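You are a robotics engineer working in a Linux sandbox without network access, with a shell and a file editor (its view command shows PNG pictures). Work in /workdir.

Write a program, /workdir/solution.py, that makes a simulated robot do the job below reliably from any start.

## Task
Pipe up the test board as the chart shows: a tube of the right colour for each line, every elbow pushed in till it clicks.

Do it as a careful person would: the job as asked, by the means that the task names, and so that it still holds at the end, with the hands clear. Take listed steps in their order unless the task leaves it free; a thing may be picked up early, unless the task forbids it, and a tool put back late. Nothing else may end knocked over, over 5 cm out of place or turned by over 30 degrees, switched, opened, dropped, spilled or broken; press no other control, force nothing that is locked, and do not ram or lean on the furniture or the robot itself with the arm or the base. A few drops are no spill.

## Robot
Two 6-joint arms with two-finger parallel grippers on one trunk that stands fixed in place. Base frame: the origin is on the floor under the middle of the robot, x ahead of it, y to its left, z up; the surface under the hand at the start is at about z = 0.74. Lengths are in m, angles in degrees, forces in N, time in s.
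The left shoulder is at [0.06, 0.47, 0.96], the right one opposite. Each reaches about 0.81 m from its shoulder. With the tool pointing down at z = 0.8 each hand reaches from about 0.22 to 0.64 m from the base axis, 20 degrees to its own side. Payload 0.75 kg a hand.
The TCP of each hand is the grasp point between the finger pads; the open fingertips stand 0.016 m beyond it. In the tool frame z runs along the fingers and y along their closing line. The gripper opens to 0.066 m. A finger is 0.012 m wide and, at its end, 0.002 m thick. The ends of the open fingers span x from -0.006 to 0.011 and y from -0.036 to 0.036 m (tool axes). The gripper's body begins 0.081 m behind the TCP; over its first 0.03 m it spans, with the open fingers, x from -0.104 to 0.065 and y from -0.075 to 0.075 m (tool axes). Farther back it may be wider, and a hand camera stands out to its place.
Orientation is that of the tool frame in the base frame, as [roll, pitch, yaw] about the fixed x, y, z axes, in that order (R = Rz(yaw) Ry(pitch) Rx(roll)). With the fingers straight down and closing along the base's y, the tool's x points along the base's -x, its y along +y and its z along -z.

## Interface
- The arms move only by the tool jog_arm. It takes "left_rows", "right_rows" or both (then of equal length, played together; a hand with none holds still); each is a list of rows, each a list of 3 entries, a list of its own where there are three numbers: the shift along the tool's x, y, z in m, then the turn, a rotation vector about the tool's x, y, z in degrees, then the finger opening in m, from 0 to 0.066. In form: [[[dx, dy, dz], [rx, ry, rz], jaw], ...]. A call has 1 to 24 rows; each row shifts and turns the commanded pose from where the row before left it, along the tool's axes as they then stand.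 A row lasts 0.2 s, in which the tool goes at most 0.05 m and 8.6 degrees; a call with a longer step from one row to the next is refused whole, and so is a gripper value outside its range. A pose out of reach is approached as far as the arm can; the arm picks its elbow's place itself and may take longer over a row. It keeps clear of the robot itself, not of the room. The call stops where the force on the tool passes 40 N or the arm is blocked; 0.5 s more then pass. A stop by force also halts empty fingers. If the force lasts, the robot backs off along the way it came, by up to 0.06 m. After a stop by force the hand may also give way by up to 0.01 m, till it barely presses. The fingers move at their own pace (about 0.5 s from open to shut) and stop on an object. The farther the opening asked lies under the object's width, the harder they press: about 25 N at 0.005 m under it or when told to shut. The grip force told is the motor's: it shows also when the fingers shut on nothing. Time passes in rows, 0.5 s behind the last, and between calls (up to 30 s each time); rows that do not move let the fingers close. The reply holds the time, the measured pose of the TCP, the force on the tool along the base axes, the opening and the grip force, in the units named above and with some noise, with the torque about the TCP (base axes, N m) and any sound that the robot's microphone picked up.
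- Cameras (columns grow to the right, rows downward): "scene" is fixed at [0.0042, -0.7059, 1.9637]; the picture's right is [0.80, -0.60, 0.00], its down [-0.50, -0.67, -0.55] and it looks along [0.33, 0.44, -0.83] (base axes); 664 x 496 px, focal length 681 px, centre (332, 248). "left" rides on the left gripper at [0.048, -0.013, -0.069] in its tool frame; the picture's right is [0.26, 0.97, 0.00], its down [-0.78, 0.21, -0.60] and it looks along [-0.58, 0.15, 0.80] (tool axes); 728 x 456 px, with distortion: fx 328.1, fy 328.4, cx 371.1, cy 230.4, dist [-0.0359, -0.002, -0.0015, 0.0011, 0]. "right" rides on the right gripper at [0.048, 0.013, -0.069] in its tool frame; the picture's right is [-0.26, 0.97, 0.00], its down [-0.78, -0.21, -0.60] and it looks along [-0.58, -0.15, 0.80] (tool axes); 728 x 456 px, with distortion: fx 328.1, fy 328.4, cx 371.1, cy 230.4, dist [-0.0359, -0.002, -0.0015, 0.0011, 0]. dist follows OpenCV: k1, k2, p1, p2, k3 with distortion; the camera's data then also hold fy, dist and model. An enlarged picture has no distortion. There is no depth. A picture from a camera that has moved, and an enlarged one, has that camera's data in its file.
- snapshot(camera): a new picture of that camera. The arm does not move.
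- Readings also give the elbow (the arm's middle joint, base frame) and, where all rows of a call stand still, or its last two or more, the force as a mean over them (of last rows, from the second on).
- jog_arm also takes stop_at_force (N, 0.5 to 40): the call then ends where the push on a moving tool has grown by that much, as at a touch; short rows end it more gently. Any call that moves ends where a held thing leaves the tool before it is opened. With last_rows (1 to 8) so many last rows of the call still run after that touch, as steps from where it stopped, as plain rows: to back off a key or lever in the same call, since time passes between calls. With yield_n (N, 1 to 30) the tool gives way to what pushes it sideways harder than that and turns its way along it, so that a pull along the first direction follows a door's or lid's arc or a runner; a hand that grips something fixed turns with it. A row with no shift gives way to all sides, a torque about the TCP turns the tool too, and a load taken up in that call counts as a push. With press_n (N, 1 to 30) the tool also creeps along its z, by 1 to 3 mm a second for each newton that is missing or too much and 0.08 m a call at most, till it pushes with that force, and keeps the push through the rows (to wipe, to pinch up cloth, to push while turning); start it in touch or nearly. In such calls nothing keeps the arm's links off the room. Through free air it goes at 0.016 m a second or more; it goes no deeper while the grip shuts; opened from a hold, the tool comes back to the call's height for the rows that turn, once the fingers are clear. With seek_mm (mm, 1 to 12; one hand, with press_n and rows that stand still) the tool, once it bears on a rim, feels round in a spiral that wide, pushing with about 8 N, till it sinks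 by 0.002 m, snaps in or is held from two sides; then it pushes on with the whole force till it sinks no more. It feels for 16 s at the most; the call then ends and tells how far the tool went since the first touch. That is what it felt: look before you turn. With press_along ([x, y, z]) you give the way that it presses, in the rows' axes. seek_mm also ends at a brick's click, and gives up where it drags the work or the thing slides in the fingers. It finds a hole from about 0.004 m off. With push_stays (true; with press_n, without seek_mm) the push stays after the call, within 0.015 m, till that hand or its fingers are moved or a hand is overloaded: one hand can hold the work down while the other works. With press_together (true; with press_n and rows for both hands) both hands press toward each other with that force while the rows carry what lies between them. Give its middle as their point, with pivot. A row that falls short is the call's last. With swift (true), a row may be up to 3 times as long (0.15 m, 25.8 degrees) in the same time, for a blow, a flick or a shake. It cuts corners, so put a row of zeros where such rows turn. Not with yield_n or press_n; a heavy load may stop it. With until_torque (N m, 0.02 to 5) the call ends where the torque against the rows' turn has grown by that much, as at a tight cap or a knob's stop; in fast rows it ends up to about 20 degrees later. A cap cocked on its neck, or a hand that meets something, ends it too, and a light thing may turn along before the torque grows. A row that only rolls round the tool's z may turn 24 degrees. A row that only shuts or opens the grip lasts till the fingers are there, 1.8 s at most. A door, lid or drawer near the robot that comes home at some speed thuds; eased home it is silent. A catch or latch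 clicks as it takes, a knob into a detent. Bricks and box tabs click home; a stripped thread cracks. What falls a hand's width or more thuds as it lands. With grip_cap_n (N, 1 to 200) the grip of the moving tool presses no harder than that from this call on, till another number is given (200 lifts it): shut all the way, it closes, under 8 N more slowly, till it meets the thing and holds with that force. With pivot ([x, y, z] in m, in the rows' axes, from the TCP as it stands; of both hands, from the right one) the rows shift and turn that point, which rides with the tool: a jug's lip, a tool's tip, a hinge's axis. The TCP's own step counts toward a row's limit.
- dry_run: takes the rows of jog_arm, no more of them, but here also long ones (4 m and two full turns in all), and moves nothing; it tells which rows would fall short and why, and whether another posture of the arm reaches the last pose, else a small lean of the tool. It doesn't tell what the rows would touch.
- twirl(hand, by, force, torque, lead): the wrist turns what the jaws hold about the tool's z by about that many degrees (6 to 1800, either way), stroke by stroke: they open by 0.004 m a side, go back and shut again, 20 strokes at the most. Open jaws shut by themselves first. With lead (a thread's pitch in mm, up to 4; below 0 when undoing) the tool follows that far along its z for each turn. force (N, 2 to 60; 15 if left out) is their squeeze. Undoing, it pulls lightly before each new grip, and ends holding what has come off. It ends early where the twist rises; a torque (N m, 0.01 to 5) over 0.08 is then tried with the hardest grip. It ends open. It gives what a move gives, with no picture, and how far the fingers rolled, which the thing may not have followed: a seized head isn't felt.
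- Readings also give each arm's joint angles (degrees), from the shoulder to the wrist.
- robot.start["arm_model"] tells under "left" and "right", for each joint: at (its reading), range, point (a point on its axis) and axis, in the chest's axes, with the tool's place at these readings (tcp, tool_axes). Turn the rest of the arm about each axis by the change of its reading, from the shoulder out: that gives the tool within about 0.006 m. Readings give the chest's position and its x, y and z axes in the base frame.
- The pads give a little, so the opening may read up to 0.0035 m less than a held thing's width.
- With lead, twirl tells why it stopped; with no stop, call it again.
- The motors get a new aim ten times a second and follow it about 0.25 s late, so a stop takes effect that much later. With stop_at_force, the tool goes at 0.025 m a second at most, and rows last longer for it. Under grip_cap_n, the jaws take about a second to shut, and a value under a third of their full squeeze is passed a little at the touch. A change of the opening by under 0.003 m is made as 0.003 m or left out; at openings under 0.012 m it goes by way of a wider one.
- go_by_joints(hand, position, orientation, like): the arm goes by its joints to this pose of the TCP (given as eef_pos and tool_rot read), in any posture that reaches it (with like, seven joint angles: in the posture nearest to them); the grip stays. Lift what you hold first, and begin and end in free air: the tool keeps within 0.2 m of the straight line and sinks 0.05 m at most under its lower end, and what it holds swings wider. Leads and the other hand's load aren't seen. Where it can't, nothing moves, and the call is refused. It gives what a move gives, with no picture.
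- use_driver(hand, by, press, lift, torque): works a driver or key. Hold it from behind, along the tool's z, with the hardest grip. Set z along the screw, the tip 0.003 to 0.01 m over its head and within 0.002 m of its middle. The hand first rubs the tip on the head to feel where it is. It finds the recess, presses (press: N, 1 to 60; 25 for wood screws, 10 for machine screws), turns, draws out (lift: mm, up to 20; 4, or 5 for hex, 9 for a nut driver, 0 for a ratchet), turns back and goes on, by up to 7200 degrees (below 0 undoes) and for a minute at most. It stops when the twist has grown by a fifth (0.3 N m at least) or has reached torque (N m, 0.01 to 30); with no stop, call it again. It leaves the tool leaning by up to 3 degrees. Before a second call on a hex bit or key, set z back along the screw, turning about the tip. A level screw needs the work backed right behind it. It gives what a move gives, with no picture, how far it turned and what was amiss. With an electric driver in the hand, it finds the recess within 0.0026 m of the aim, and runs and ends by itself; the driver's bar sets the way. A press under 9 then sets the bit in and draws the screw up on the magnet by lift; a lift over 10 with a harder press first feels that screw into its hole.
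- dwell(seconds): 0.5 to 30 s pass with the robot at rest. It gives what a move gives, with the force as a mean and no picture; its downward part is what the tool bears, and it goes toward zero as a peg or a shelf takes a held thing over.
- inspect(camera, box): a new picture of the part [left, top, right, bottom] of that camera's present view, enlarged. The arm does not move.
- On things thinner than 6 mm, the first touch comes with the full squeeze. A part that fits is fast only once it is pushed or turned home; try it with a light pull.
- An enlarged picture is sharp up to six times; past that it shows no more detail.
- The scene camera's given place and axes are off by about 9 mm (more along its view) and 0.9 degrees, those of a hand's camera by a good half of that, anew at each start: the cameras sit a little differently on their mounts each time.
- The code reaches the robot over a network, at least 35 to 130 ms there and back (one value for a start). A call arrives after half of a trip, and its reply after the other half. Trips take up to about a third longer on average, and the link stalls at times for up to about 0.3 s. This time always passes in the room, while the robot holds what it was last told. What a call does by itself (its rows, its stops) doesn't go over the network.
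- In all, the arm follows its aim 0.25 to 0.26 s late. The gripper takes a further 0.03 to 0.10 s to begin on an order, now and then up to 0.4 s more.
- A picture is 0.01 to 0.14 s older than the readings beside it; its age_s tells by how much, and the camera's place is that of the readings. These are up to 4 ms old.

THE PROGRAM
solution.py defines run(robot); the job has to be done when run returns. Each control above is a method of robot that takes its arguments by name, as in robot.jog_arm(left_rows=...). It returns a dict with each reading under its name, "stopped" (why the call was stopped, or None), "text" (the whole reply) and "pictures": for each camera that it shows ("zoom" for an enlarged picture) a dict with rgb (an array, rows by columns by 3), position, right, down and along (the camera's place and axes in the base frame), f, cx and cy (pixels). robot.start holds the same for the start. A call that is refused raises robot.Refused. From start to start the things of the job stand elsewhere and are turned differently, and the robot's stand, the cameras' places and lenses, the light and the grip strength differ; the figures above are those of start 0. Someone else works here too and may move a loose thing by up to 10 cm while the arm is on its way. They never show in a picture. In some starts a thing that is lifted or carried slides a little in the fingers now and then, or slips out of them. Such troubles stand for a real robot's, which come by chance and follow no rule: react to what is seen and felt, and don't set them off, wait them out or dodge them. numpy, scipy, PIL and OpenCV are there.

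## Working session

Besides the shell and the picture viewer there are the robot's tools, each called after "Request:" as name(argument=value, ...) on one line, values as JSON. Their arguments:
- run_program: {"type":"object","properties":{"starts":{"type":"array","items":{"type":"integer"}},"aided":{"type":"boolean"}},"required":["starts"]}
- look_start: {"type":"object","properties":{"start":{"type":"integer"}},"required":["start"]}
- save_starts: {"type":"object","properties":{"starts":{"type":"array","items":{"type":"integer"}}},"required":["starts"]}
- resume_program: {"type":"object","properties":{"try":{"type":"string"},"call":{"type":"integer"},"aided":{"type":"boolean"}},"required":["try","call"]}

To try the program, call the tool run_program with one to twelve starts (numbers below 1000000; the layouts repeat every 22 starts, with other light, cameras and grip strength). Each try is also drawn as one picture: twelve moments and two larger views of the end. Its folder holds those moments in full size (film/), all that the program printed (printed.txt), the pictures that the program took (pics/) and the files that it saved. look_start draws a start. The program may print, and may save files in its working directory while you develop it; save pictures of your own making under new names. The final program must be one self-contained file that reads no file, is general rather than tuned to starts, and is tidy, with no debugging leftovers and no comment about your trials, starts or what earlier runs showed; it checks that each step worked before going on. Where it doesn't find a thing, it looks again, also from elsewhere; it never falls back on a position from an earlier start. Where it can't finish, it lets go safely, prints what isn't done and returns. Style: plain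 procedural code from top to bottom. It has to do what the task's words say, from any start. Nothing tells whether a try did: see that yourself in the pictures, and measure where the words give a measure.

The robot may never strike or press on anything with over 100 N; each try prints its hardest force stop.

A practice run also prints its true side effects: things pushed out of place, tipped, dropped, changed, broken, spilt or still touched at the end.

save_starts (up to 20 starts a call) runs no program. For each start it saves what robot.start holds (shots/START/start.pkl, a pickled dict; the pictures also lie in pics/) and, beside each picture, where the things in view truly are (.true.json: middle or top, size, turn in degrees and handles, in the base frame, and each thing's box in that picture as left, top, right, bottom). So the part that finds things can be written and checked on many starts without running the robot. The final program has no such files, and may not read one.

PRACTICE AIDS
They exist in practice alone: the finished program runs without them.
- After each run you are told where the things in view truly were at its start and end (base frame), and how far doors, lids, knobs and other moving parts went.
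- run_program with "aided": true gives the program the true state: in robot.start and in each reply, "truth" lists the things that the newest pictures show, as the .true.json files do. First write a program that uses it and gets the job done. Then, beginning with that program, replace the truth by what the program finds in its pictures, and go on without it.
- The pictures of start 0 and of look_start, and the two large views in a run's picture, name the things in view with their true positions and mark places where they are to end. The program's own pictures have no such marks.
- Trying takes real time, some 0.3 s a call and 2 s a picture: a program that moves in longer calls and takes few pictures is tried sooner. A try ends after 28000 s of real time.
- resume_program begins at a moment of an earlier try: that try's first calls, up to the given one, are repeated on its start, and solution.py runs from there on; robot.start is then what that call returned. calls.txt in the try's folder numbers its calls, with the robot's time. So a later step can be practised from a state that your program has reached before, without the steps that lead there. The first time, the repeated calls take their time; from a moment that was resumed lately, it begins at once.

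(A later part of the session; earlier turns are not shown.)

```bash
cd /workdir; cat src/g_take.py
```

```text
# ---------------------------------------------------------------- taking an elbow in the air

WIDTH = {"body": 0.013, "stem": 0.006, "tube": 0.004}
GRIPPED = {"body": np.zeros(3), "stem": np.array([0, 0, 0.028])}  # where the fingers close, in an elbow's frame
CORE = np.array([(0, 0, z) for z in (-4, 5, 13, 19, 24, 29)] + [(9, 0, 0), (16, 0, 0)]) / 1000
HANGING = 0.2  # how far under one outlet the tube's other elbow hangs
LEAD = np.outer([0.02, 0.03, 0.042, 0.056], [1, 0, 0]), np.array([0.006, 0.009, 0.013, 0.018])  # where its tube may run
AROUND = np.vstack([np.zeros(3), np.eye(3), -np.eye(3)])


def pause(seconds):
    take_readings(world.robot.dwell(seconds=seconds))


def body_grasps(leans):
    """Tool poses, in an elbow's frame, that hold its body and leave the stem on the camera's side."""
    rot = turn(1, leans) @ turn(2, np.where(leans > 0, np.pi, 0))
    return frame(rot, -0.007 * rot[..., 2])


def stem_option():
    """The grip on an elbow's stem: its name, tool poses in the elbow's frame, and how much less good each one is."""
    slants, bearings, rolls = (v.ravel() * DEG for v in np.meshgrid([20, 40, 60, 75], np.arange(0, 360, 30), [180, 0]))
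    rot = turn(2, bearings) @ turn(1, np.pi + slants) @ turn(2, rolls)
    return ("stem", frame(rot, GRIPPED["stem"] - (0.013 - 0.003 * np.sin(slants))[:, None] * rot[..., 2]),
            np.abs(slants - 40 * DEG) + (slants > 70 * DEG) + 0.6 * (rolls == 0) + 3 * np.maximum(0, -rot[:, 0, 2]))


def backed_off(pose, distance):
    return shifted(pose, -np.asarray(distance)[..., None] * pose[..., :3, 2])


def hand_at(hand, poses, jaw):
    balls = hand_balls(hand, jaw)
    return place(poses, balls[:, :3]), balls[:, 3]


def clash_costs(taker, poses, jaw):
    """How close the hand, at these poses and on its way in, comes to the other hand as it is now."""
    other = hand_at(OTHER[taker], tool(OTHER[taker]), opening(OTHER[taker]))
    near, far = (ball_gaps(hand_at(taker, backed_off(poses, back), jaw), other) for back in (0, 0.05))
    bodies = ball_gaps(*[[part[..., FINGER_BALLS:, :], radii[FINGER_BALLS:]] for part, radii in (hand_at(taker, poses, jaw), other)])
    return np.where((near > 0.0025) & (np.minimum(far, bodies) > 0.012), 150 * np.maximum(0, 0.008 - near), np.inf)


def view_postures(hand, points, distance, eyes_before=(), dip=15, fixed={}):
    """Postures from which a camera sees points, about `dip` degrees below it and from a new side."""
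    draw, grip, middle = world.dice.uniform, world.grip[hand], points.mean(axis=0)
    poses = aim_camera(hand, middle, distance * draw(0.85, 1.15, 5000), draw(10, 105, 5000) * DEG,
                       outward(hand, middle) + draw(-100, 100, 5000) * DEG, draw(-np.pi, np.pi, 5000),
                       draw(0.25, 0.45, (5000, 1)), draw(-0.65, 0.65, (5000, 1)) if grip else 0)
    poses = poses[np.isfinite(posture_cost(hand, poses)[1])]
    eyes = (poses @ world.mount[hand])[:, :3, 3]
    own = hand_balls(hand, opening(hand))[:FINGER_BALLS]
    if grip:
        own = np.vstack([own, np.column_stack([place(grip.elbow, CORE), np.full(len(CORE), 0.007)]),
                         np.column_stack([place(grip.elbow, LEAD[0]), LEAD[1]])])
    q, shown = fixed.get(OTHER[hand], joints(OTHER[hand])), world.grip[OTHER[hand]]
    hidden = (is_hidden(eyes, points, (place(poses, own[:, :3]), own[:, 3] + 0.002))
              | is_hidden(eyes, points, arm_balls(OTHER[hand], q)))
    if shown and shown.kind != "tube":
        hidden |= is_hidden(eyes, points, (place(forward(OTHER[hand], q) @ shown.elbow, LEAD[0]), LEAD[1]))
    costs = 3 * (np.arcsin(unit(eyes - middle)[:, 2]) - dip * DEG) ** 2 + 4 * hidden.mean(axis=1)
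    for eye_before in eyes_before:
        costs += 3 * np.maximum(0, np.abs(unit(middle - eyes) @ unit(middle - eye_before)) - 0.65)
    return best_postures({hand: poses}, costs + restlessness(len(costs)), 0.025, fixed)


def look_at(hand, points, distance, eyes_before=(), dip=15):
    go_to_first(view_postures(hand, points, distance, eyes_before, dip), "look at the elbow")


def restlessness(count):
    """Chance costs that grow with each mishap, so that a step is not tried the same way again."""
    return world.dice.uniform(0, 0.05 + min(world.mishaps, 3), count)


def eye(hand):
    return camera_at(hand, joints(hand))[:3, 3]


def thickness(views, colour, points):
    """For each view, how deep the points lie within what has that colour."""
    depths = []
    for view in views:
        pixels = project(view, points)
        depth = sample(depth_in(has_colour(view, colour)), pixels) * pixel_size(view, points)
        depths.append(np.where(in_picture(view, pixels), depth, -0.01))
    return np.array(depths)


def elbow_votes(view, points):
    """For each point: 1 if the view shows something as thick as an elbow there, -1 if not, 0 if it cannot tell."""
    pixels, scale = project(view, points), pixel_size(view, points)
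    inside = depth_in(has_colour(view, world.colour))
    size = 2 * int(0.01 / max(np.median(scale), 0.0002)) + 1
    depth, widest = (sample(image, pixels) * scale for image in (inside, cv2.dilate(inside, np.ones((size, size)))))
    votes = np.clip((depth - 0.003) / 0.002, -1, 1)
    dark = sample(softened(view).max(axis=-1), pixels) < 55
    return np.where((votes < 0) & dark, -0.3, votes) * (in_picture(view, pixels) & (scale > 0) & ((widest < 0.011) | (votes < 0)))


def search_space(middle, reach):
    """Points within reach of `middle` at which a free elbow of the tube in work can be."""
    points = lattice(middle, (reach,) * 3, 0.004).reshape(-1, 3)
    points = points[length(points - middle) < reach]
    possible = room_distance(points) > 0.004
    for port in world.filled:
        possible &= length(points - seat_of(port) + BULK[2] * UP) > 0.017
    for hand in holders():
        possible &= length(points - outlet(hand, joints(hand))) < TUBE_LENGTH - 0.015
        if world.grip[hand].kind != "tube":
            possible &= length(points - place(held_elbow(hand), BULK)) > 0.024
    return points[possible]


def wait_till_still(hand, colour, point):
    """Wait till a hanging elbow has stopped swinging."""
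    for _ in range(6):
        views = []
        for _ in range(3):
            views.append(close_up(hand, point, 0.06) or snapshot(hand))
            time.sleep(0.15)
        scale = pixel_size(views[0], point)
        depths = [depth_in(has_colour(view, colour)) * scale for view in views]
        thick = (depths[0] > 0.002) & (depths[0] < 0.007)
        swing = max(np.percentile(np.abs(depth - depths[0])[thick], 85) for depth in depths[1:]) if thick.any() else 0
        note("swing", swing)
        if swing < 0.001:
            return
        pause(np.clip(swing * 2000, 3, 15))


def find_elbow(hand, middle, reach, dip=15):
    """The pose of the elbow that is within `reach` of `middle`, and points of the tube near it."""
    points, colour = search_space(middle, reach), world.colour
    if not len(points):
        raise Setback("there is no room for the elbow where it should be")
    score, views, details, spot = -0.5 * (length(points - middle) / reach) ** 2, [], [], middle
    set_jaw(hand, JAW_OPEN)
    for count in range(9):
        sure = count > 1 and score.max() > 1.1
        look_at(hand, spot + (0.02 if sure else min(reach, 0.05)) * AROUND, 0.18 if sure or reach < 0.03 else 0.28,
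                [view.pose[:3, 3] for view in views[-2:]], dip)
        if not views:
            wait_till_still(hand, colour, middle)
        views.append(snapshot(hand))
        details.append(views[-1])
        score += elbow_votes(views[-1], points)
        spot = points[(score > score.max() - 0.5) & (length(points - points[score.argmax()]) < 0.018)].mean(axis=0)
        note("spot", spot - middle, score.max())
        if score.max() < 1.1:
            continue
        details[-1] = close_up(hand, spot, 0.04) or views[-1]
        shown = [view for view in details if thickness([view], colour, spot[None]).min() > 0.001][-3:]
        if len(shown) == 3:
            elbow, share = sharpen_elbow(shown, colour, match_elbow(shown, colour, any_way_round(spot)))
            note("hanging", 0, share, elbow[:3, 3], "stem", elbow[:3, 2], "arm", elbow[:3, 0], views=shown, elbow=elbow)
            if share > 0.76 - 0.04 * min(count, 6):
                around = lattice(spot + [0, 0, 0.02], (0.06, 0.06, 0.07), 0.0025).reshape(-1, 3)
                around = around[length(around - place(elbow, BULK)) > 0.022]
                return elbow, around[thickness(views[-3:], colour, around).min(axis=0) > 0]
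            score[length(points - spot) < 0.025] -= 1.5 * (share < 0.3)
    note("LOST", views=views, elbow=frame(origin=middle))
    raise Setback("the elbow was not found")


def arrange(taker, shown, elbows, show_costs, grasps, grasp_costs, jaw, upward=3):
    """Choose among poses of the holding hand, each with the elbow's pose, and among grasps for the other; or None."""
    holder = OTHER[taker]
    held, held_cost = posture_cost(holder, shown)
    held_cost = show_costs + np.where(show_costs < 0, 0, held_cost + 0.15 * length(held - joints(holder)))
    usable = np.nonzero(np.isfinite(held_cost))[0]
    usable = usable[(load_slack({holder: held[usable]}, [holder]) > -lenience()) | (show_costs[usable] < 0)]
    poses = elbows[usable, None] @ grasps
    (at, at_cost), (before, before_cost) = posture_cost(taker, poses), posture_cost(taker, backed_off(poses, 0.05))
    cost = grasp_costs + restlessness(len(grasps)) + at_cost + before_cost + upward * np.maximum(0, poses[..., 2, 2]) + held_cost[usable, None]
    order = np.argsort(cost, axis=None)[:min(np.isfinite(cost).sum(), 3000)]
    for first in range(0, len(order), 100):
        m, g = np.unravel_index(order[first:first + 100], cost.shape)
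        near, far = ({holder: held[usable[m]], taker: q[m, g]} for q in (at, before))
        bodies = [(middles[:, FINGER_BALLS:], radii[FINGER_BALLS:]) for middles, radii in (arm_balls(hand, near[hand]) for hand in HANDS)]
        free = ((gaps_at(near, {taker: jaw}) > 0.0025) & (gaps_at(far, {taker: jaw}) > 0.012) & (ball_gaps(*bodies) > 0.012)
                & (np.minimum(*[room_gaps(balls) for balls in bodies]) > 0.04) & (load_slack(far, [taker]) > -lenience()))
        if free.any():
            n = free.argmax()
            note("arranged", usable[m[n]], g[n], cost[m[n], g[n]], "taker z", poses[m[n], g[n], :3, 2], "holder z", shown[usable[m[n]], :3, 2])
            return usable[m[n]], grasps[g[n]]


def meeting_points(count, low=False):
    """Places over the board where both hands can work on an elbow; low ones for a hanging end."""
    if world.anchor is not None:
        return world.anchor + world.dice.uniform([-0.13, -0.13, 0.07], [0.06, 0.13, 0.18], (count, 3))
    return world.dice.uniform([0.34, -0.09, 1.07], [0.47, 0.09, 1.17], (count, 3)) - 0.18 * low * UP


def tube_costs(hand, grasps, jaw, seen, source):
    """How much the tube is in each grasp's way, given points on it and where it comes from, in the elbow's frame."""
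    seen, chord = seen[::len(seen) // 150 + 1], np.linspace(0, source, 16)
    chord = chord[length(chord) > 0.07]
    tube = np.vstack([seen, chord, source]), np.concatenate([np.zeros(len(seen)), np.full(len(chord), 0.02), [0]])
    gaps = np.min([ball_gaps(hand_at(hand, backed_off(grasps, back), jaw), tube) for back in (0, 0.015, 0.03, 0.05)], axis=0)
    return 300 * np.maximum(0, 0.007 - gaps)


def refit(views, expected):
    """The pose of an elbow that is about as expected, and the share of its outline that fits."""
    views = [view for view in views if view]
    if not views:
        return expected, 0
    fit = sharpen_elbow(views, world.colour, expected, expected)
    if fit[1] < 0.8:
        guesses = expected @ nudge(world.dice.normal(0, [0.15] * 3 + [0.003] * 3, (30, 6)))
        match = match_elbow(views, world.colour, guesses, expected, (60, 3e5))
        fit = max(fit, sharpen_elbow(views, world.colour, match, expected), key=lambda fit: fit[1])
    note("refit", fit[1], "shift", (inverse(expected) @ fit[0])[:3, 3] * 1000, "turn", rotvec(expected[:3, :3].T @ fit[0][:3, :3]) / DEG, views=views, elbow=fit[0])
    return fit


def squared_up(kind, elbow):
    """An elbow's pose in the tool's frame once the closing fingers have turned and centred it."""
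    closing = np.eye(3)[1]
    across = elbow[:3, 1] * np.sign(elbow[1, 1]) if kind == "body" else unit(closing - elbow[1, 2] * elbow[:3, 2])
    rot = Rotation.from_rotvec(unit(np.cross(across, closing)) * angle_between(across, closing)).as_matrix() @ elbow[:3, :3]
    return frame(rot, place(elbow, GRIPPED[kind]) * [1, 0, 1] - rot @ GRIPPED[kind])


def held_elbow(hand):
    return tool(hand) @ world.grip[hand].elbow


def hold(hand, kind, elbow):
    world.grip[hand] = Record(kind=kind, elbow=elbow, outlet=place(elbow, OUTLET), way=elbow[:3, 0], spent=0)


def holders():
    return [hand for hand in HANDS if world.grip[hand]]


def let_go(hand):
    """Open a hand and draw it back along its fingers."""
    if world.grip[hand]:
        world.grip[hand], world.hanging = None, -HANGING * UP
    set_jaw(hand, min(opening(hand) + 0.014, JAW_OPEN))
    draw_back(hand, -0.05 * tool(hand)[:3, 2])


def check_grips():
    for hand in holders():
        if opening(hand) < WIDTH[world.grip[hand].kind] - 0.0032:
            if holders() == [hand]:
                world.strayed.add(world.colour)
            let_go(hand)
            raise Setback(f"the tube slipped out of the {hand} hand")


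def views_of_held(holder):
    return [close_up(hand, place(held_elbow(holder), [0, 0, 0.012]), 0.03) for hand in HANDS]


def see_held(holder, views):
    """Measure anew how the elbow sits in a hand; it may have swung round between the fingers."""
    check_grips()
    grip = world.grip[holder]
    expected = squared_up(grip.kind, grip.elbow)
    elbow, share = refit(views, tool(holder) @ expected)
    if share < 0.72 and any(views):
        pivot, shown = place(expected, GRIPPED[grip.kind]), [view for view in views if view]
        swings, spins = (v.ravel() * DEG for v in np.meshgrid(np.arange(-90, 91, 15), np.arange(0, 360, 45 if grip.kind == "stem" else 360)))
        guesses = tool(holder) @ frame(turn(1, swings), pivot) @ shifted(expected, -pivot) @ frame(turn(2, spins))
        swung, swung_share = sharpen_elbow(shown, world.colour, match_elbow(shown, world.colour, guesses))
        note("swung", swung_share, misfit(swung, elbow)[1] / DEG, views=shown, elbow=swung)
        if swung_share > max(share + 0.12, 0.6):
            elbow, share = swung, swung_share
    if share < (0.5 - 0.05 * world.mishaps if grip.kind == "stem" else 0.3):
        raise Setback("the elbow is not in the fingers as it should be")
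    hold(holder, grip.kind, inverse(tool(holder)) @ elbow)


def close_on(taker, elbow, grasp, kind):
    """Go in from where the hand waits, look once more, and close on the elbow."""
    waiting, spot = tool(taker), place(elbow, GRIPPED[kind])
    glide(taker, backed_off(elbow @ grasp, 0.013), stride=0.015)
    seen, share = refit([close_up(taker, place(elbow, [0, 0, 0.012]), 0.035)], elbow)
    shift, sight = place(seen, GRIPPED[kind]) - spot, unit(spot - eye(taker))
    note("last", share, "along", shift @ sight * 1000, "across", length(np.cross(shift, sight)) * 1000, kind)
    shift -= 0.6 * sight * (shift @ sight)
    if share < 0.4 or length(shift) > 0.008:
        glide(taker, waiting, stride=0.015)
        raise Setback("the elbow is not where it was")
    elbow = shifted(elbow, shift)
    glide(taker, elbow @ grasp, stride=0.008)
    settle(taker, elbow @ grasp, 0.0013, 3)
    note("settled", misfit(tool(taker), elbow @ grasp)[0])
    expected = squared_up(kind, inverse(tool(taker)) @ elbow)
    set_jaw(taker, 0)
    note("opening", opening(taker))
    if not -0.0028 < opening(taker) - WIDTH[kind] < 0.0012:
        let_go(taker)
        raise Setback("the fingers missed the elbow")
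    hold(taker, kind, expected)


def take_standing(hand, elbow, tube):
    """Take an elbow that stands in a hole by its body, given points on its tube."""
    grasps, jaw = body_grasps(np.array([-50, -40, -30, -20, -10, 10, 20, 30, 40, 50]) * DEG), WIDTH["body"] + 0.014
    grasps = np.concatenate([grasps, grasps @ frame(turn(2, np.pi))])
    poses = elbow @ grasps
    q, costs = posture_cost(hand, poses)
    costs += (posture_cost(hand, backed_off(poses, 0.05))[1] + 300 * np.maximum(0, 0.008 - room_gaps(arm_balls(hand, q, jaw)))
              + (np.arange(20) >= 10) + 2 * np.abs(grasps[:, 0, 2] - 0.4) + restlessness(20))
    if len(tube):
        costs += 300 * np.maximum(0, 0.003 - ball_gaps(hand_at(hand, poses, jaw), (tube, np.zeros(len(tube)))))
    set_jaw(hand, jaw)
    choice = go_to_first(best_postures({hand: backed_off(poses, 0.05)}, costs), "the standing elbow")
    close_on(hand, elbow, grasps[choice], "body")


def free_end(holder, hangs):
    """The middle and the reach of the space in which a free end of the held tube must be."""
    grip = world.grip[holder]
    if hangs:
        return outlet(holder, joints(holder)) + world.hanging, 0.17
    return place(tool(holder), 0.35 * grip.stub + 0.65 * grip.outlet) - 0.012 * UP, grip.spent + 0.025


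def take_free_end(taker, options, hangs):
    """Take the elbow that hangs from the other hand, or else the one that sticks out of it.

    Each option is a kind of grip with its grasps and their costs; the first that can be done is used."""
    holder = OTHER[taker]
    limp = hangs or world.grip[holder].spent > 0.065
    for _ in range(4):
        check_grips()
        elbow, tube = find_elbow(taker, *free_end(holder, hangs))
        now, source = tool(holder), outlet(holder, joints(holder))
        swivel, lean = turn(2, world.dice.uniform(-np.pi, np.pi, 4000)), world.dice.normal(0, [0.4, 0.4, 0], (4000, 3))
        spots = meeting_points(4000, hangs) - (limp and not hangs) * 0.05 * UP
        lean *= 0.4 if limp and not hangs else 1
        swivel[0], lean[0], spots[0] = np.eye(3), 0, elbow[:3, 3]
        turned = swivel @ Rotation.from_rotvec(lean).as_matrix()
        carried = swivel if limp else turned
        shown = frame(turned @ now[:3, :3], spots - carried @ (elbow[:3, 3] - now[:3, 3]))
        elbows = frame(carried @ elbow[:3, :3], spots)
        if hangs:
            world.hanging = elbow[:3, 3] - source
        for kind, grasps, costs in options:
            jaw = WIDTH[kind] + 0.022
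            costs = (costs + tube_costs(taker, grasps, jaw, place(inverse(elbow), tube), place(inverse(elbow), source))
                     + clash_costs(taker, elbow @ grasps, jaw))
            plan = arrange(taker, shown, elbows, np.append(-1.5, length(lean[1:])), grasps, costs, jaw, 0.5 if hangs else 3)
            if plan:
                break
        else:
            raise Setback("no way to take the elbow was found")
        choice, grasp = plan
        if choice == 0:
            set_jaw(taker, jaw)
            travel(taker, backed_off(elbow @ grasp, 0.05))
            return close_on(taker, elbow, grasp, kind)
        make_room(taker)
        travel(holder, shown[choice], stride=0.02)
        if hangs:
            world.hanging = elbows[choice, :3, 3] - outlet(holder, joints(holder))
    raise Setback("the elbow does not hang as needed")


def take_over(taker, kind, grasps, costs):
    """Take the elbow out of the other hand."""
    holder, jaw = OTHER[taker], WIDTH[kind] + 0.018
    set_jaw(taker, jaw)
    look_at(taker, place(held_elbow(holder), CORE), 0.17, [eye(holder)])
    see_held(holder, views_of_held(holder))
    elbows = frame(Rotation.random(6000, random_state=world.dice).as_matrix(), meeting_points(6000))
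    shown = elbows @ inverse(world.grip[holder].elbow)
    toward = -UP if world.anchor is None else unit(world.anchor - elbows[:, :3, 3])
    costs = costs + clash_costs(taker, held_elbow(holder) @ grasps, jaw)
    plan = arrange(taker, shown, elbows, 1 - np.sum(elbows[:, :3, 0] * toward, axis=1), grasps, costs, jaw)
    if not plan:
        raise Setback("no way to pass the elbow on was found")
    choice, grasp = plan
    waiting = backed_off(elbows[choice] @ grasp, 0.05)
    if not go({holder: solve_joints(holder, shown[choice])[0], taker: solve_joints(taker, waiting)[0]}, stride=0.03):
        make_room(taker)
        travel(holder, shown[choice], stride=0.03)
        travel(taker, waiting)
    see_held(holder, views_of_held(holder))
    close_on(taker, held_elbow(holder), grasp, kind)
    let_go(holder)
```

```bash
cd /workdir; cat src/h_pick.py src/f_table.py
```

```text
# ---------------------------------------------------------------- picking a tube up

PICK_JAW = 0.022


def survey(area):
    """Find the tubes in an area; on a hand's side, first where they were last."""
    aims, known, views = table_points(area, 0.03), world.tubes[area], []
    if known and area != "board":
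        lines = np.vstack([tube.line[::3] for tube in known])
        aims = aims[length(aims[:, None, :2] - lines[:, :2]).min(axis=1) < 0.05]
    for hand in pickers(area):
        park(OTHER[hand])
        own = aims[SIDE[hand] * (aims[:, 1] - world.board[1, 3]) < 0.1] if area == "board" else aims
        views += look_over(hand, own, 7 if known or area == "board" else 10)
    if area == "board" and "pop" in world.heard:
        world.heard.discard("pop")
        for line in world.lines:
            maps = [stack_maps(view, [has_colour(view, line.colour)]) for view in views]
            world.filled -= {port for port in line.ports if evidence(views, maps, seat_of(port)[None])[0].max() < 0.5}
    world.tubes[area] = find_tubes(views, table_points(area, 0.004), 0.064 if area == "board" else 0.04)
    world.last_survey = area
    note("tubes", area, *[f"{tube.colour}:{tube.score:.0f}{'*' * len(tube.ports)}" for tube in world.tubes[area]], keep=views if area == "board" else None)
    if area != "board" and len(world.tubes[area]) < len(known):
        world.tubes[area] = []
        survey(area)


def pickers(area):
    return HANDS if area == "board" else [area]


def tube_balls(tubes):
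    """Balls that fill tubes and their elbows."""
    middles = np.vstack([tube.line for tube in tubes])
    return middles, np.concatenate([np.r_[0.014, np.full(len(tube.line) - 2, 0.0025), 0.014] for tube in tubes])


def burden(tube, tubes):
    """How many of the other tubes lie on this one."""
    own, count = tube_balls([tube]), 0
    for other in tubes:
        middles, radii = tube_balls([other])
        offsets = middles - own[0][:, None]
        over = length(offsets[..., :2]) < np.maximum(radii, own[1][:, None]) + 0.002
        count += other is not tube and bool(np.any(over & (offsets[..., 2] > 0.0005)))
    return count


def finger_costs(hand, poses, jaws, others):
    """How much the balls `others` are in the way of a hand that comes down to poses and closes."""
    gaps = []
    for back, jaw in [(0.04, jaws[0]), (0.02, jaws[0])] + [(0, jaw) for jaw in jaws]:
        gaps.append(ball_gaps(hand_at(hand, backed_off(poses, back), jaw), others))
    return 400 * np.maximum(0, 0.004 - np.min(gaps, axis=0))


def tube_grasp(hand, tube, tubes):
    """The best way to pinch a tube near one of its elbows."""
    line = tube.line.copy()
    line[2:-2] = (line[1:-3] + 2 * line[2:-2] + line[3:-1]) / 4
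    choices = []
    for path in [line] if tube.ports else [line, line[::-1]]:
        for n in range(4, min(22, len(path) - 6)):
            along = unit(path[n + 1] - path[n - 1])
            across = unit(np.cross(along, UP))
            pitch, lean, flip, aside = (v.ravel() for v in np.meshgrid(np.arange(-45, 46, 15) * DEG, np.arange(-30, 31, 15) * DEG,
                                                                       [0, np.pi], [0, -0.005, 0.005]))
            rot = np.column_stack([along, across, np.cross(along, across)]) @ turn(0, lean) @ turn(1, pitch) @ turn(2, flip)
            poses = frame(rot, path[n] + aside[:, None] * across - (TIP - 0.007) * rot[..., 2])
            balls = hand_at(hand, poses, PICK_JAW)
            sunk = np.maximum(0, (floor_under(balls, 0.003) + balls[1] - balls[0][..., 2]).max(axis=1))
            poses = backed_off(poses, sunk / np.maximum(-rot[:, 2, 2], 0.3))
            cost = (abs(STUB + (n - 1) * STEP - 0.045) / (0.012 if tube.ports else 0.025) + 150 * np.abs(aside) + 300 * max(0, 0.04 - length(path[n] - path[0]))
                    + 1.5 * angle_between(path[n + 2] - path[n], path[n] - path[n - 2]) + 1.5 * pitch ** 2 + lean ** 2
                    + 2 * (1 + rot[:, 2, 2]) + 0.3 * (flip > 0) + 150 * sunk + 1500 * np.maximum(0, sunk - 0.006)
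                    + posture_cost(hand, poses)[1] + posture_cost(hand, shifted(poses, 0.05 * UP))[1]
                    + sum(1.5 * (length(path[n] - spot) < 0.012) for spot in world.missed))
            middles, radii = tube_balls(tubes)
            foreign = (length(middles - path[n]) > 0.02) | (length(middles[:, None] - path[n - 3:n + 6]).min(axis=1) > 0.002)
            for k in np.argsort(cost)[:4]:
                if np.isfinite(cost[k]):
                    gap = room_gaps(arm_balls(hand, solve_joints(hand, shifted(poses[k], 0.01 * UP))[0], PICK_JAW))
                    total = (cost[k] + 600 * max(0, 0.006 - gap) + world.dice.uniform(0, 0.1 + world.mishaps)
                             + finger_costs(hand, poses[k], (PICK_JAW, 0.012, 0.004), (middles[foreign], radii[foreign])))
                    choices.append(Record(cost=total, pose=poses[k], path=path, at=n, low=sunk[k] > 0.003))
    return min(choices, key=lambda choice: choice.cost, default=Record(cost=np.inf))


def tube_offset(hand, grasp):
    """How far to the side of the fingers' middle the hand's camera sees the tube; None if it is gone."""
    view = close_up(hand, grasp.path[grasp.at], 0.04)
    if view is None:
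        return 0
    shifts = np.arange(-0.008, 0.0081, 0.0005)
    points = grasp.path[grasp.at - 2:grasp.at + 3] + shifts[:, None, None] * grasp.pose[:3, 1]
    depth = np.minimum(thickness([view], world.colour, points)[0], 0.002).mean(axis=1)
    note("offset", shifts[depth.argmax()], depth.max(), image=view.rgb[..., ::-1])
    return shifts[depth.argmax()] if depth.max() > -0.001 else None


def come_down(hand, pose):
    """Go down to a pose, or till the fingertips rest lightly on what is under them."""
    free = world.reply[hand + "_ft_force"][2]
    for _ in range(2):
        glide(hand, pose, stride=0.006)
        push = world.reply[hand + "_ft_force"][2] - free
        if push > 12:
            glide(hand, shifted(tool(hand), 0.0003 * UP), stride=0.006)
        if push > 6 or tool(hand)[2, 3] < pose[2, 3] + 0.002:
            break


def unrack(hand, tube):
    """Lift one of a tube's elbows out of the hole it stands in and lay it down; False if none stands in one."""
    for end in sorted((tube.line[0], tube.line[-1])[:2 - len(tube.ports)], key=lambda end: -end[2]):
        spot = place(inverse(world.board), end)
        if end[2] > TABLE_Z + 0.028 and (abs(spot[0]) > 0.18 or length((spot - PORT_POINTS) * FLAT).min() < 0.008):
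            elbow, points = find_elbow(hand, end, 0.018, 40)
            if elbow[2, 2] < -0.95:
                take_standing(hand, elbow, points)
                try:
                    glide(hand, shifted(tool(hand), 0.024 * UP), stride=0.006)
                    glide(hand, shifted(tool(hand), 0.035 * elbow[:3, 0]), stride=0.01)
                finally:
                    let_go(hand)
                return True
    return False


def pinch(hand, grasp):
    """Pinch a tube where it lies; returns how the hand holds it."""
    set_jaw(hand, PICK_JAW)
    travel(hand, backed_off(grasp.pose, 0.06))
    glide(hand, backed_off(grasp.pose, 0.025), stride=0.02)
    offset = tube_offset(hand, grasp)
    if offset is None:
        glide(hand, backed_off(grasp.pose, 0.06))
        raise Setback("the tube is no longer where it was")
    pose = shifted(grasp.pose, offset * grasp.pose[:3, 1])
    settle(hand, backed_off(pose, 0.015), 0.002, 2)
    come_down(hand, shifted(pose, -0.002 * grasp.low * UP))
    note("down", place(inverse(pose), tool(hand)[:3, 3]), grasp.low, grasp.cost)
    set_jaw(hand, 0)
    if not 0.001 < opening(hand) < 0.0045:
        let_go(hand)
        raise Setback("the fingers missed the tube")
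    stub, before, spot, after = place(inverse(tool(hand)), grasp.path[[0, grasp.at - 1, grasp.at, grasp.at + 1]])
    way = unit(after - before)
    return Record(kind="tube", outlet=spot * [1, 0, 1] + 0.02 * way, way=way, stub=stub, spent=STEP * grasp.at + 0.007)


def peel(hand, way, far):
    """Peel the pinched tube off the table toward its far end, till it hangs from the hand."""
    draw = world.dice.uniform
    glide(hand, shifted(tool(hand), 0.05 * UP), stride=0.015)
    spots = draw([0.3, -0.3, 0], [0.6, 0.3, 0], (3000, 3)) + [0, -0.2 * SIDE[hand], TABLE_Z + 0.33]
    poses = tool_pose(spots, draw(0, 70, 3000) * DEG, outward(hand, far) + draw(-1, 1, 3000), draw(-np.pi, np.pi, 3000))
    lower, lower_costs = posture_cost(hand, shifted(poses, -0.14 * UP))
    costs = 25 * length((spots - far)[:, :2]) + lower_costs + (poses[:, :3, :3] @ way)[:, 2]
    top = go_to_first(((n, {hand: lower[n]}) for n, _ in best_postures({hand: poses}, costs)), "lift the tube", stride=0.025)
    glide(hand, poses[top], stride=0.02)


def pick(hand, grasp):
    """Pick a tube up; if it will not come, put it back."""
    grip, spot = pinch(hand, grasp), tool(hand)
    try:
        if world.anchor is None:
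            peel(hand, grip.way, grasp.path[-1])
        else:
            glide(hand, shifted(spot, 0.05 * UP + 0.025 * unit(world.anchor - spot[:3, 3])), stride=0.01)
    except Setback:
        world.strayed.add(world.colour)
        go({hand: solve_joints(hand, shifted(spot, 0.025 * UP))[0]}, stride=0.02)
        let_go(hand)
        raise
    world.grip[hand], world.hanging = grip, (grip.spent - HANGING - 0.03) * UP
    check_grips()


def present(hand):
    """Hold the tube over the board, with its short end toward the other hand."""
    draw, stub = world.dice.uniform, world.grip[hand].stub
    spots = meeting_points(3000)
    poses = tool_pose(spots, draw(20, 100, 3000) * DEG, outward(hand, spots.mean(axis=0)) + draw(-1, 1, 3000), draw(-np.pi, np.pi, 3000))
    poses = shifted(poses, spots - place(poses, stub))
    wanted = unit(world.shoulder[OTHER[hand]] - spots.mean(axis=0) + 0.3 * UP)
    costs = 2 * angle_between(poses[:, :3, :3] @ stub - poses[:, :3, 2] * TIP, wanted) ** 2 + restlessness(3000)
    go_to_first(best_postures({hand: poses}, costs - 15 * spots[:, 2] * (world.anchor is not None)), "show the tube", stride=0.025)


def bring_outlet(hand, spots, costs, purpose):
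    """Bring the place where the tube leaves a hand to one of the spots, with the tube pointing down."""
    grip = world.grip[hand]
    poses = frame(Rotation.random(len(spots), random_state=world.dice).as_matrix())
    poses = shifted(poses, spots - place(poses, grip.outlet))
    costs = costs + 2 * poses[:, 2, :3] @ grip.way + 2 * np.maximum(0, poses[:, 2, 2] + 0.3) + restlessness(len(spots))
    go_to_first(best_postures({hand: poses}, costs), purpose, stride=0.025)


def give_up_end(hand):
    """Raise the tube well over the board, and let the end that is in one hand drop."""
    draw, spots = world.dice.uniform, meeting_points(1000)
    spots = {OTHER[hand]: spots, hand: spots + draw([-0.1, 0, -0.12], [0.1, 0.2, 0], (1000, 3)) * [1, -SIDE[hand], 1]}
    poses = {side: forward(side, reach_with_wrist(side, spots[side], joints(side)[3:] * draw(0.6, 1, (1000, 3)))) for side in HANDS}
    go_to_first(best_postures(poses, np.zeros(1000)), None, stride=0.025)
    let_go(hand)


def put_down(hand):
    """Lay the held tube on the hand's side of the table; with one end seated, toward the hand that is to seat the other."""
    draw, side = world.dice.uniform, hand if world.anchor is None else world.line.inserter
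    make_room(OTHER[hand])
    if world.anchor is None:
        spots = place(world.board, draw([0.22, 0.02, 0.25], [0.32, 0.1, 0.28], (4000, 3)) * [SIDE[hand], 1, 1])
        bring_outlet(hand, spots, 0, None)
        spots = tool(hand)[:3, 3] * FLAT + draw([-0.16, -0.03, TABLE_Z + 0.045], [-0.1, 0.03, TABLE_Z + 0.06], (2000, 3))
        world.grip[hand] = None
    else:
        spots = world.anchor + draw([-0.15, -0.17, 0.015], [0.1, 0.17, 0.04], (2000, 3))
    poses = forward(hand, reach_with_wrist(hand, spots, joints(hand)[3:] * draw(0.3, 1, (2000, 3))))
    go_to_first(best_postures({hand: poses}, 8 * SIDE[side] * spots[:, 1]), None, stride=0.02)
    let_go(hand)
    if abs(tool(hand)[1, 3] - world.board[1, 3]) < 0.2:
        world.strayed.add(world.colour)
    world.unsure.add(hand)
    world.tubes[hand] = []


# ---------------------------------------------------------------- finding the tubes on the table

def table_points(area, step):
    """Points all over an area of the table: a hand's side, or the part round the board."""
    if area == "board":
        return lattice(world.board[:3, 3] - PORT_HEIGHT * UP, (0.25, 0.33, 0), step).reshape(-1, 3)
    return lattice(np.array([0.48, -0.02 - 0.28 * SIDE[area], TABLE_Z]), (0.27, 0.25, 0), step).reshape(-1, 3)


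def unhidden(view):
    """The pixels of a hand's picture that its own open fingers leave free."""
    mask = np.ones(view.rgb.shape[:2], np.uint8)
    balls = hand_balls(view.hand, JAW_OPEN)[:FINGER_BALLS]
    middles = place(view.pose @ inverse(world.mount[view.hand]), balls[:, :3])
    for pixel, radius in zip(project(view, middles), (balls[:, 3] + 0.003) / pixel_size(view, middles)):
        cv2.circle(mask, pixel.astype(int).tolist(), int(radius), 0, -1)
    return mask


def look_over(hand, points, count, distance=0.34, facing=UP):
    """Pictures that between them show each point of a surface from several directions."""
    draw, lens = world.dice.uniform, world.lens[hand]
    aims = points[world.dice.integers(len(points), size=2000)]
    poses = aim_camera(hand, aims, distance * draw(0.9, 1.15, 2000), draw(0, 55 + 50 * (1 - facing[2]), 2000) * DEG,
                       outward(hand, points.mean(axis=0)) + draw(-90, 90, 2000) * DEG, draw(-np.pi, np.pi, 2000), 0.4)
    q, margin = solve_joints(hand, poses)
    q = q[(margin > 8 * DEG) & (poses[:, 2, 3] > 0.92)][:500]
    q = q[gaps_at({hand: q}) > 0.03]
    cameras = camera_at(hand, q)
    pixels, sights = project(lens, points, cameras), points - cameras[:, None, :3, 3]
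    worth = (in_picture(lens, pixels, 8) * sample(unhidden(lens), pixels)
             * np.clip(2 + 5 * (-unit(sights) @ facing - 0.9), 0, 1) * np.clip(3.5 - 2 * length(sights) / distance, 0, 1))
    seen, novelty, chosen = np.zeros(len(points)), np.ones(worth.shape), []
    for _ in range(count):
        n = np.argmax((worth * novelty) @ 0.55 ** seen)
        seen += worth[n] * novelty[n]
        novelty = np.minimum(novelty, 1 - worth[n] * np.maximum(0, 1 - angle_between(sights, sights[n]) / (25 * DEG)))
        chosen.append(q[n])
    views = []
    set_jaw(hand, JAW_OPEN)
    while chosen:
        if go({hand: chosen.pop(int(np.argmin(length(np.array(chosen) - joints(hand)))))}):
            views.append(snapshot(hand))
    return views


def evidence(views, maps, points, prior=0.7):
    """The mean, over the views that show each point, of what their maps hold there."""
    total, count = 0, 0
    for view, image in zip(views, maps):
        pixels = project(view, points)
        values = sample(image, pixels) * in_picture(view, pixels)[..., None]
        total, count = total + values[..., 1:], count + values[..., :1]
    return total / (count + prior), count[..., 0]


def stack_maps(view, layers):
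    """Maps for `evidence`: where the picture counts, and the layers there."""
    return np.float32(np.dstack([np.ones(view.rgb.shape[:2])] + layers) * unhidden(view)[..., None])


def colour_maps(views, colour):
    """For each view, how much each pixel looks like the middle of a tube, and of an elbow."""
    maps = []
    for view in views:
        pixels = np.dstack(np.meshgrid(*[np.linspace(0, size - 1, 16) for size in view.rgb.shape[1::-1]]))
        sights = rays(view, pixels)
        scale = (view.pose[2, 3] - TABLE_Z) / np.maximum(-sights[:, 2], 0.3) * (sights @ view.pose[:3, 2]) / view.focal[0]
        strength = colour_strength(view, colour)
        strength -= np.maximum(cv2.morphologyEx(strength, cv2.MORPH_OPEN, np.ones((41, 41))), -0.1)
        scale = cv2.resize(scale.reshape(16, 16), view.rgb.shape[1::-1])
        thin, thick = (depth_in(stands_out(strength, least)) * scale for least in (0.3, 0.55 if colour == "blue" else 0.3))
        maps.append(stack_maps(view, [cv2.GaussianBlur(np.clip((thin + 0.003) / 0.005, 0, 1), (0, 0), 0.7),
                                      np.clip((thick - 0.0028) / 0.003, 0, 1) * (thick < 0.012)]))
        if colour == "blue":
            valve = cv2.convexHull(np.int32(project(view, place(world.board, BLUE_VALVE)).clip(-9999, 9999)))
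            cv2.fillConvexPoly(maps[-1], valve, (0.3, 0.27, 0))
    return maps


def find_elbows(views, maps, ground, top):
    """Middles of the coloured lumps that the views show over the points `ground`, up to a height."""
    ground = ground[room_distance(ground + (top - 0.015) * UP) > 0.003]
    near = np.any([evidence(views, maps, ground + z * UP)[0][..., 1] > 0.15 for z in np.arange(0.008, top, 0.012)], axis=0)
    points = (ground[near][:, None] + lattice((top / 2 + 0.002) * UP, (0.001, 0.001, top / 2 - 0.002), 0.002).reshape(-1, 3)).reshape(-1, 3)
    elbows, maps = [], [image.copy() for image in maps]
    while len(points):
        score = evidence(views, maps, points)[0][:, 1]
        if score.max() < 0.3:
            break
        gaps = length(points - points[score.argmax()])
        elbows.append(np.average(points, axis=0, weights=(gaps < 0.01) * np.maximum(score - 0.6 * score.max(), 0)))
        for view, image in zip(views, maps):
            cv2.circle(image, project(view, elbows[-1]).astype(int).tolist(),
                       int(0.016 / max(pixel_size(view, elbows[-1]), 1e-4)), (0.5, 0, 0), -1)
        points = points[score > 0.25]
    return np.array(elbows).reshape(-1, 3)


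STEP, STUB = 0.005, 0.02


def first_in_cell(states, size):
    """Which of the states are the first in their cell of a grid."""
    return np.sort(np.unique(np.floor(states / size) @ 331.0 ** np.arange(states.shape[1]), return_index=True)[1])


def trace(views, maps, start, ends):
    """For each of `ends`, the best line of the tube's colour to it from `start`, with its score."""
    heads = unit(lattice(0, (4, 4, 4), 1).reshape(-1, 3) + 0.01)
    lines, scores = (start + STUB * heads)[:, None], np.zeros(len(heads))
    bends = np.array([[0, 0]] + [[bend * np.cos(a), bend * np.sin(a)] for bend, count in ((0.16, 6), (0.4, 8), (0.8, 8), (1.5, 8))
                                 for a in np.arange(count) * 2 * np.pi / count])
    best = [(-np.inf, None)] * len(ends)
    for count in range(1, 50):
        aside = unit(np.cross(heads, UP + 0.001))
        onward = unit(heads[:, None] + bends @ np.stack([aside, np.cross(aside, heads)], axis=1))
        points = lines[:, -1:] + STEP * onward
        again = (length(points[:, :, None] - lines[:, None, :-3]) < 0.004).any(axis=2)
        total = (scores[:, None] + evidence(views, maps, points)[0] @ [1, -0.5] - 0.7 - 0.3 * length(bends) ** 1.3 - 0.7 * again
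                 - 300 * np.maximum(0, TABLE_Z - points[..., 2])).ravel()
        order, states = np.argsort(-total), np.concatenate([points, 0.005 * onward], axis=2).reshape(-1, 6)
        order = order[first_in_cell(states[order], 0.0028)]
        leaders = first_in_cell(states[order], 0.008)[:90]
        order = order[np.union1d(leaders, np.arange(min(50, len(order))))]
        lines = np.concatenate([lines[order // len(bends)], points.reshape(-1, 1, 3)[order]], axis=1)
        heads, scores = onward.reshape(-1, 3)[order], total[order]
        for n, end in enumerate(ends):
            arrived = (scores - 300 * np.maximum(0, length(lines[:, -1] + STUB * heads - end) - 0.007)
                       - 120 * np.abs(STUB + count * STEP + length(lines[:, -1] - end) - TUBE_LENGTH))
            if arrived.max() > best[n][0]:
                best[n] = arrived.max(), np.vstack([start, lines[arrived.argmax()], end])
    return best


def find_tubes(views, ground, top):
    """The tubes that the views show: colour, middle line from elbow to elbow, and the ports they sit in."""
    tubes = []
    for colour in COLOURS:
        maps = colour_maps(views, colour)
        lines = [set(line.ports) for line in world.lines if line.colour == colour]
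        ends = [(elbow, set()) for elbow in find_elbows(views, maps, ground, top)]
        for port in sorted(world.filled & set().union(*lines)):
            ends = [end for end in ends if end[1] or length(end[0] - seat_of(port)) > 0.018]
            if length(ground - seat_of(port)).min() < top:
                ends.append((seat_of(port) - BULK[2] * UP, {port}))
        found, points = [], np.array([point for point, _ in ends])
        for a, (start, first) in enumerate(ends):
            for b, (score, line) in enumerate(trace(views, maps, start, points)):
                ports = first | ends[b][1]
                fits = not ports or any(ports == line_ports & world.filled for line_ports in lines)
                if a != b and fits and score > -14 - 6 * len(ports) and (len(ports) == 2 or not first):
                    found.append((score + (0, 6, 100)[len(ports)], a, b, Record(colour=colour, line=line, score=score, ports=ports)))
        used, taken = set(), np.zeros((1, 3))
        for _, a, b, tube in sorted(found, key=lambda entry: -entry[0]):
            if not used & {a, b} and np.mean(length(tube.line[:, None] - taken).min(axis=1) < 0.005) < 0.4:
                used, taken = used | {a, b}, np.vstack([taken, tube.line])
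                tubes.append(tube)
    return tubes
```

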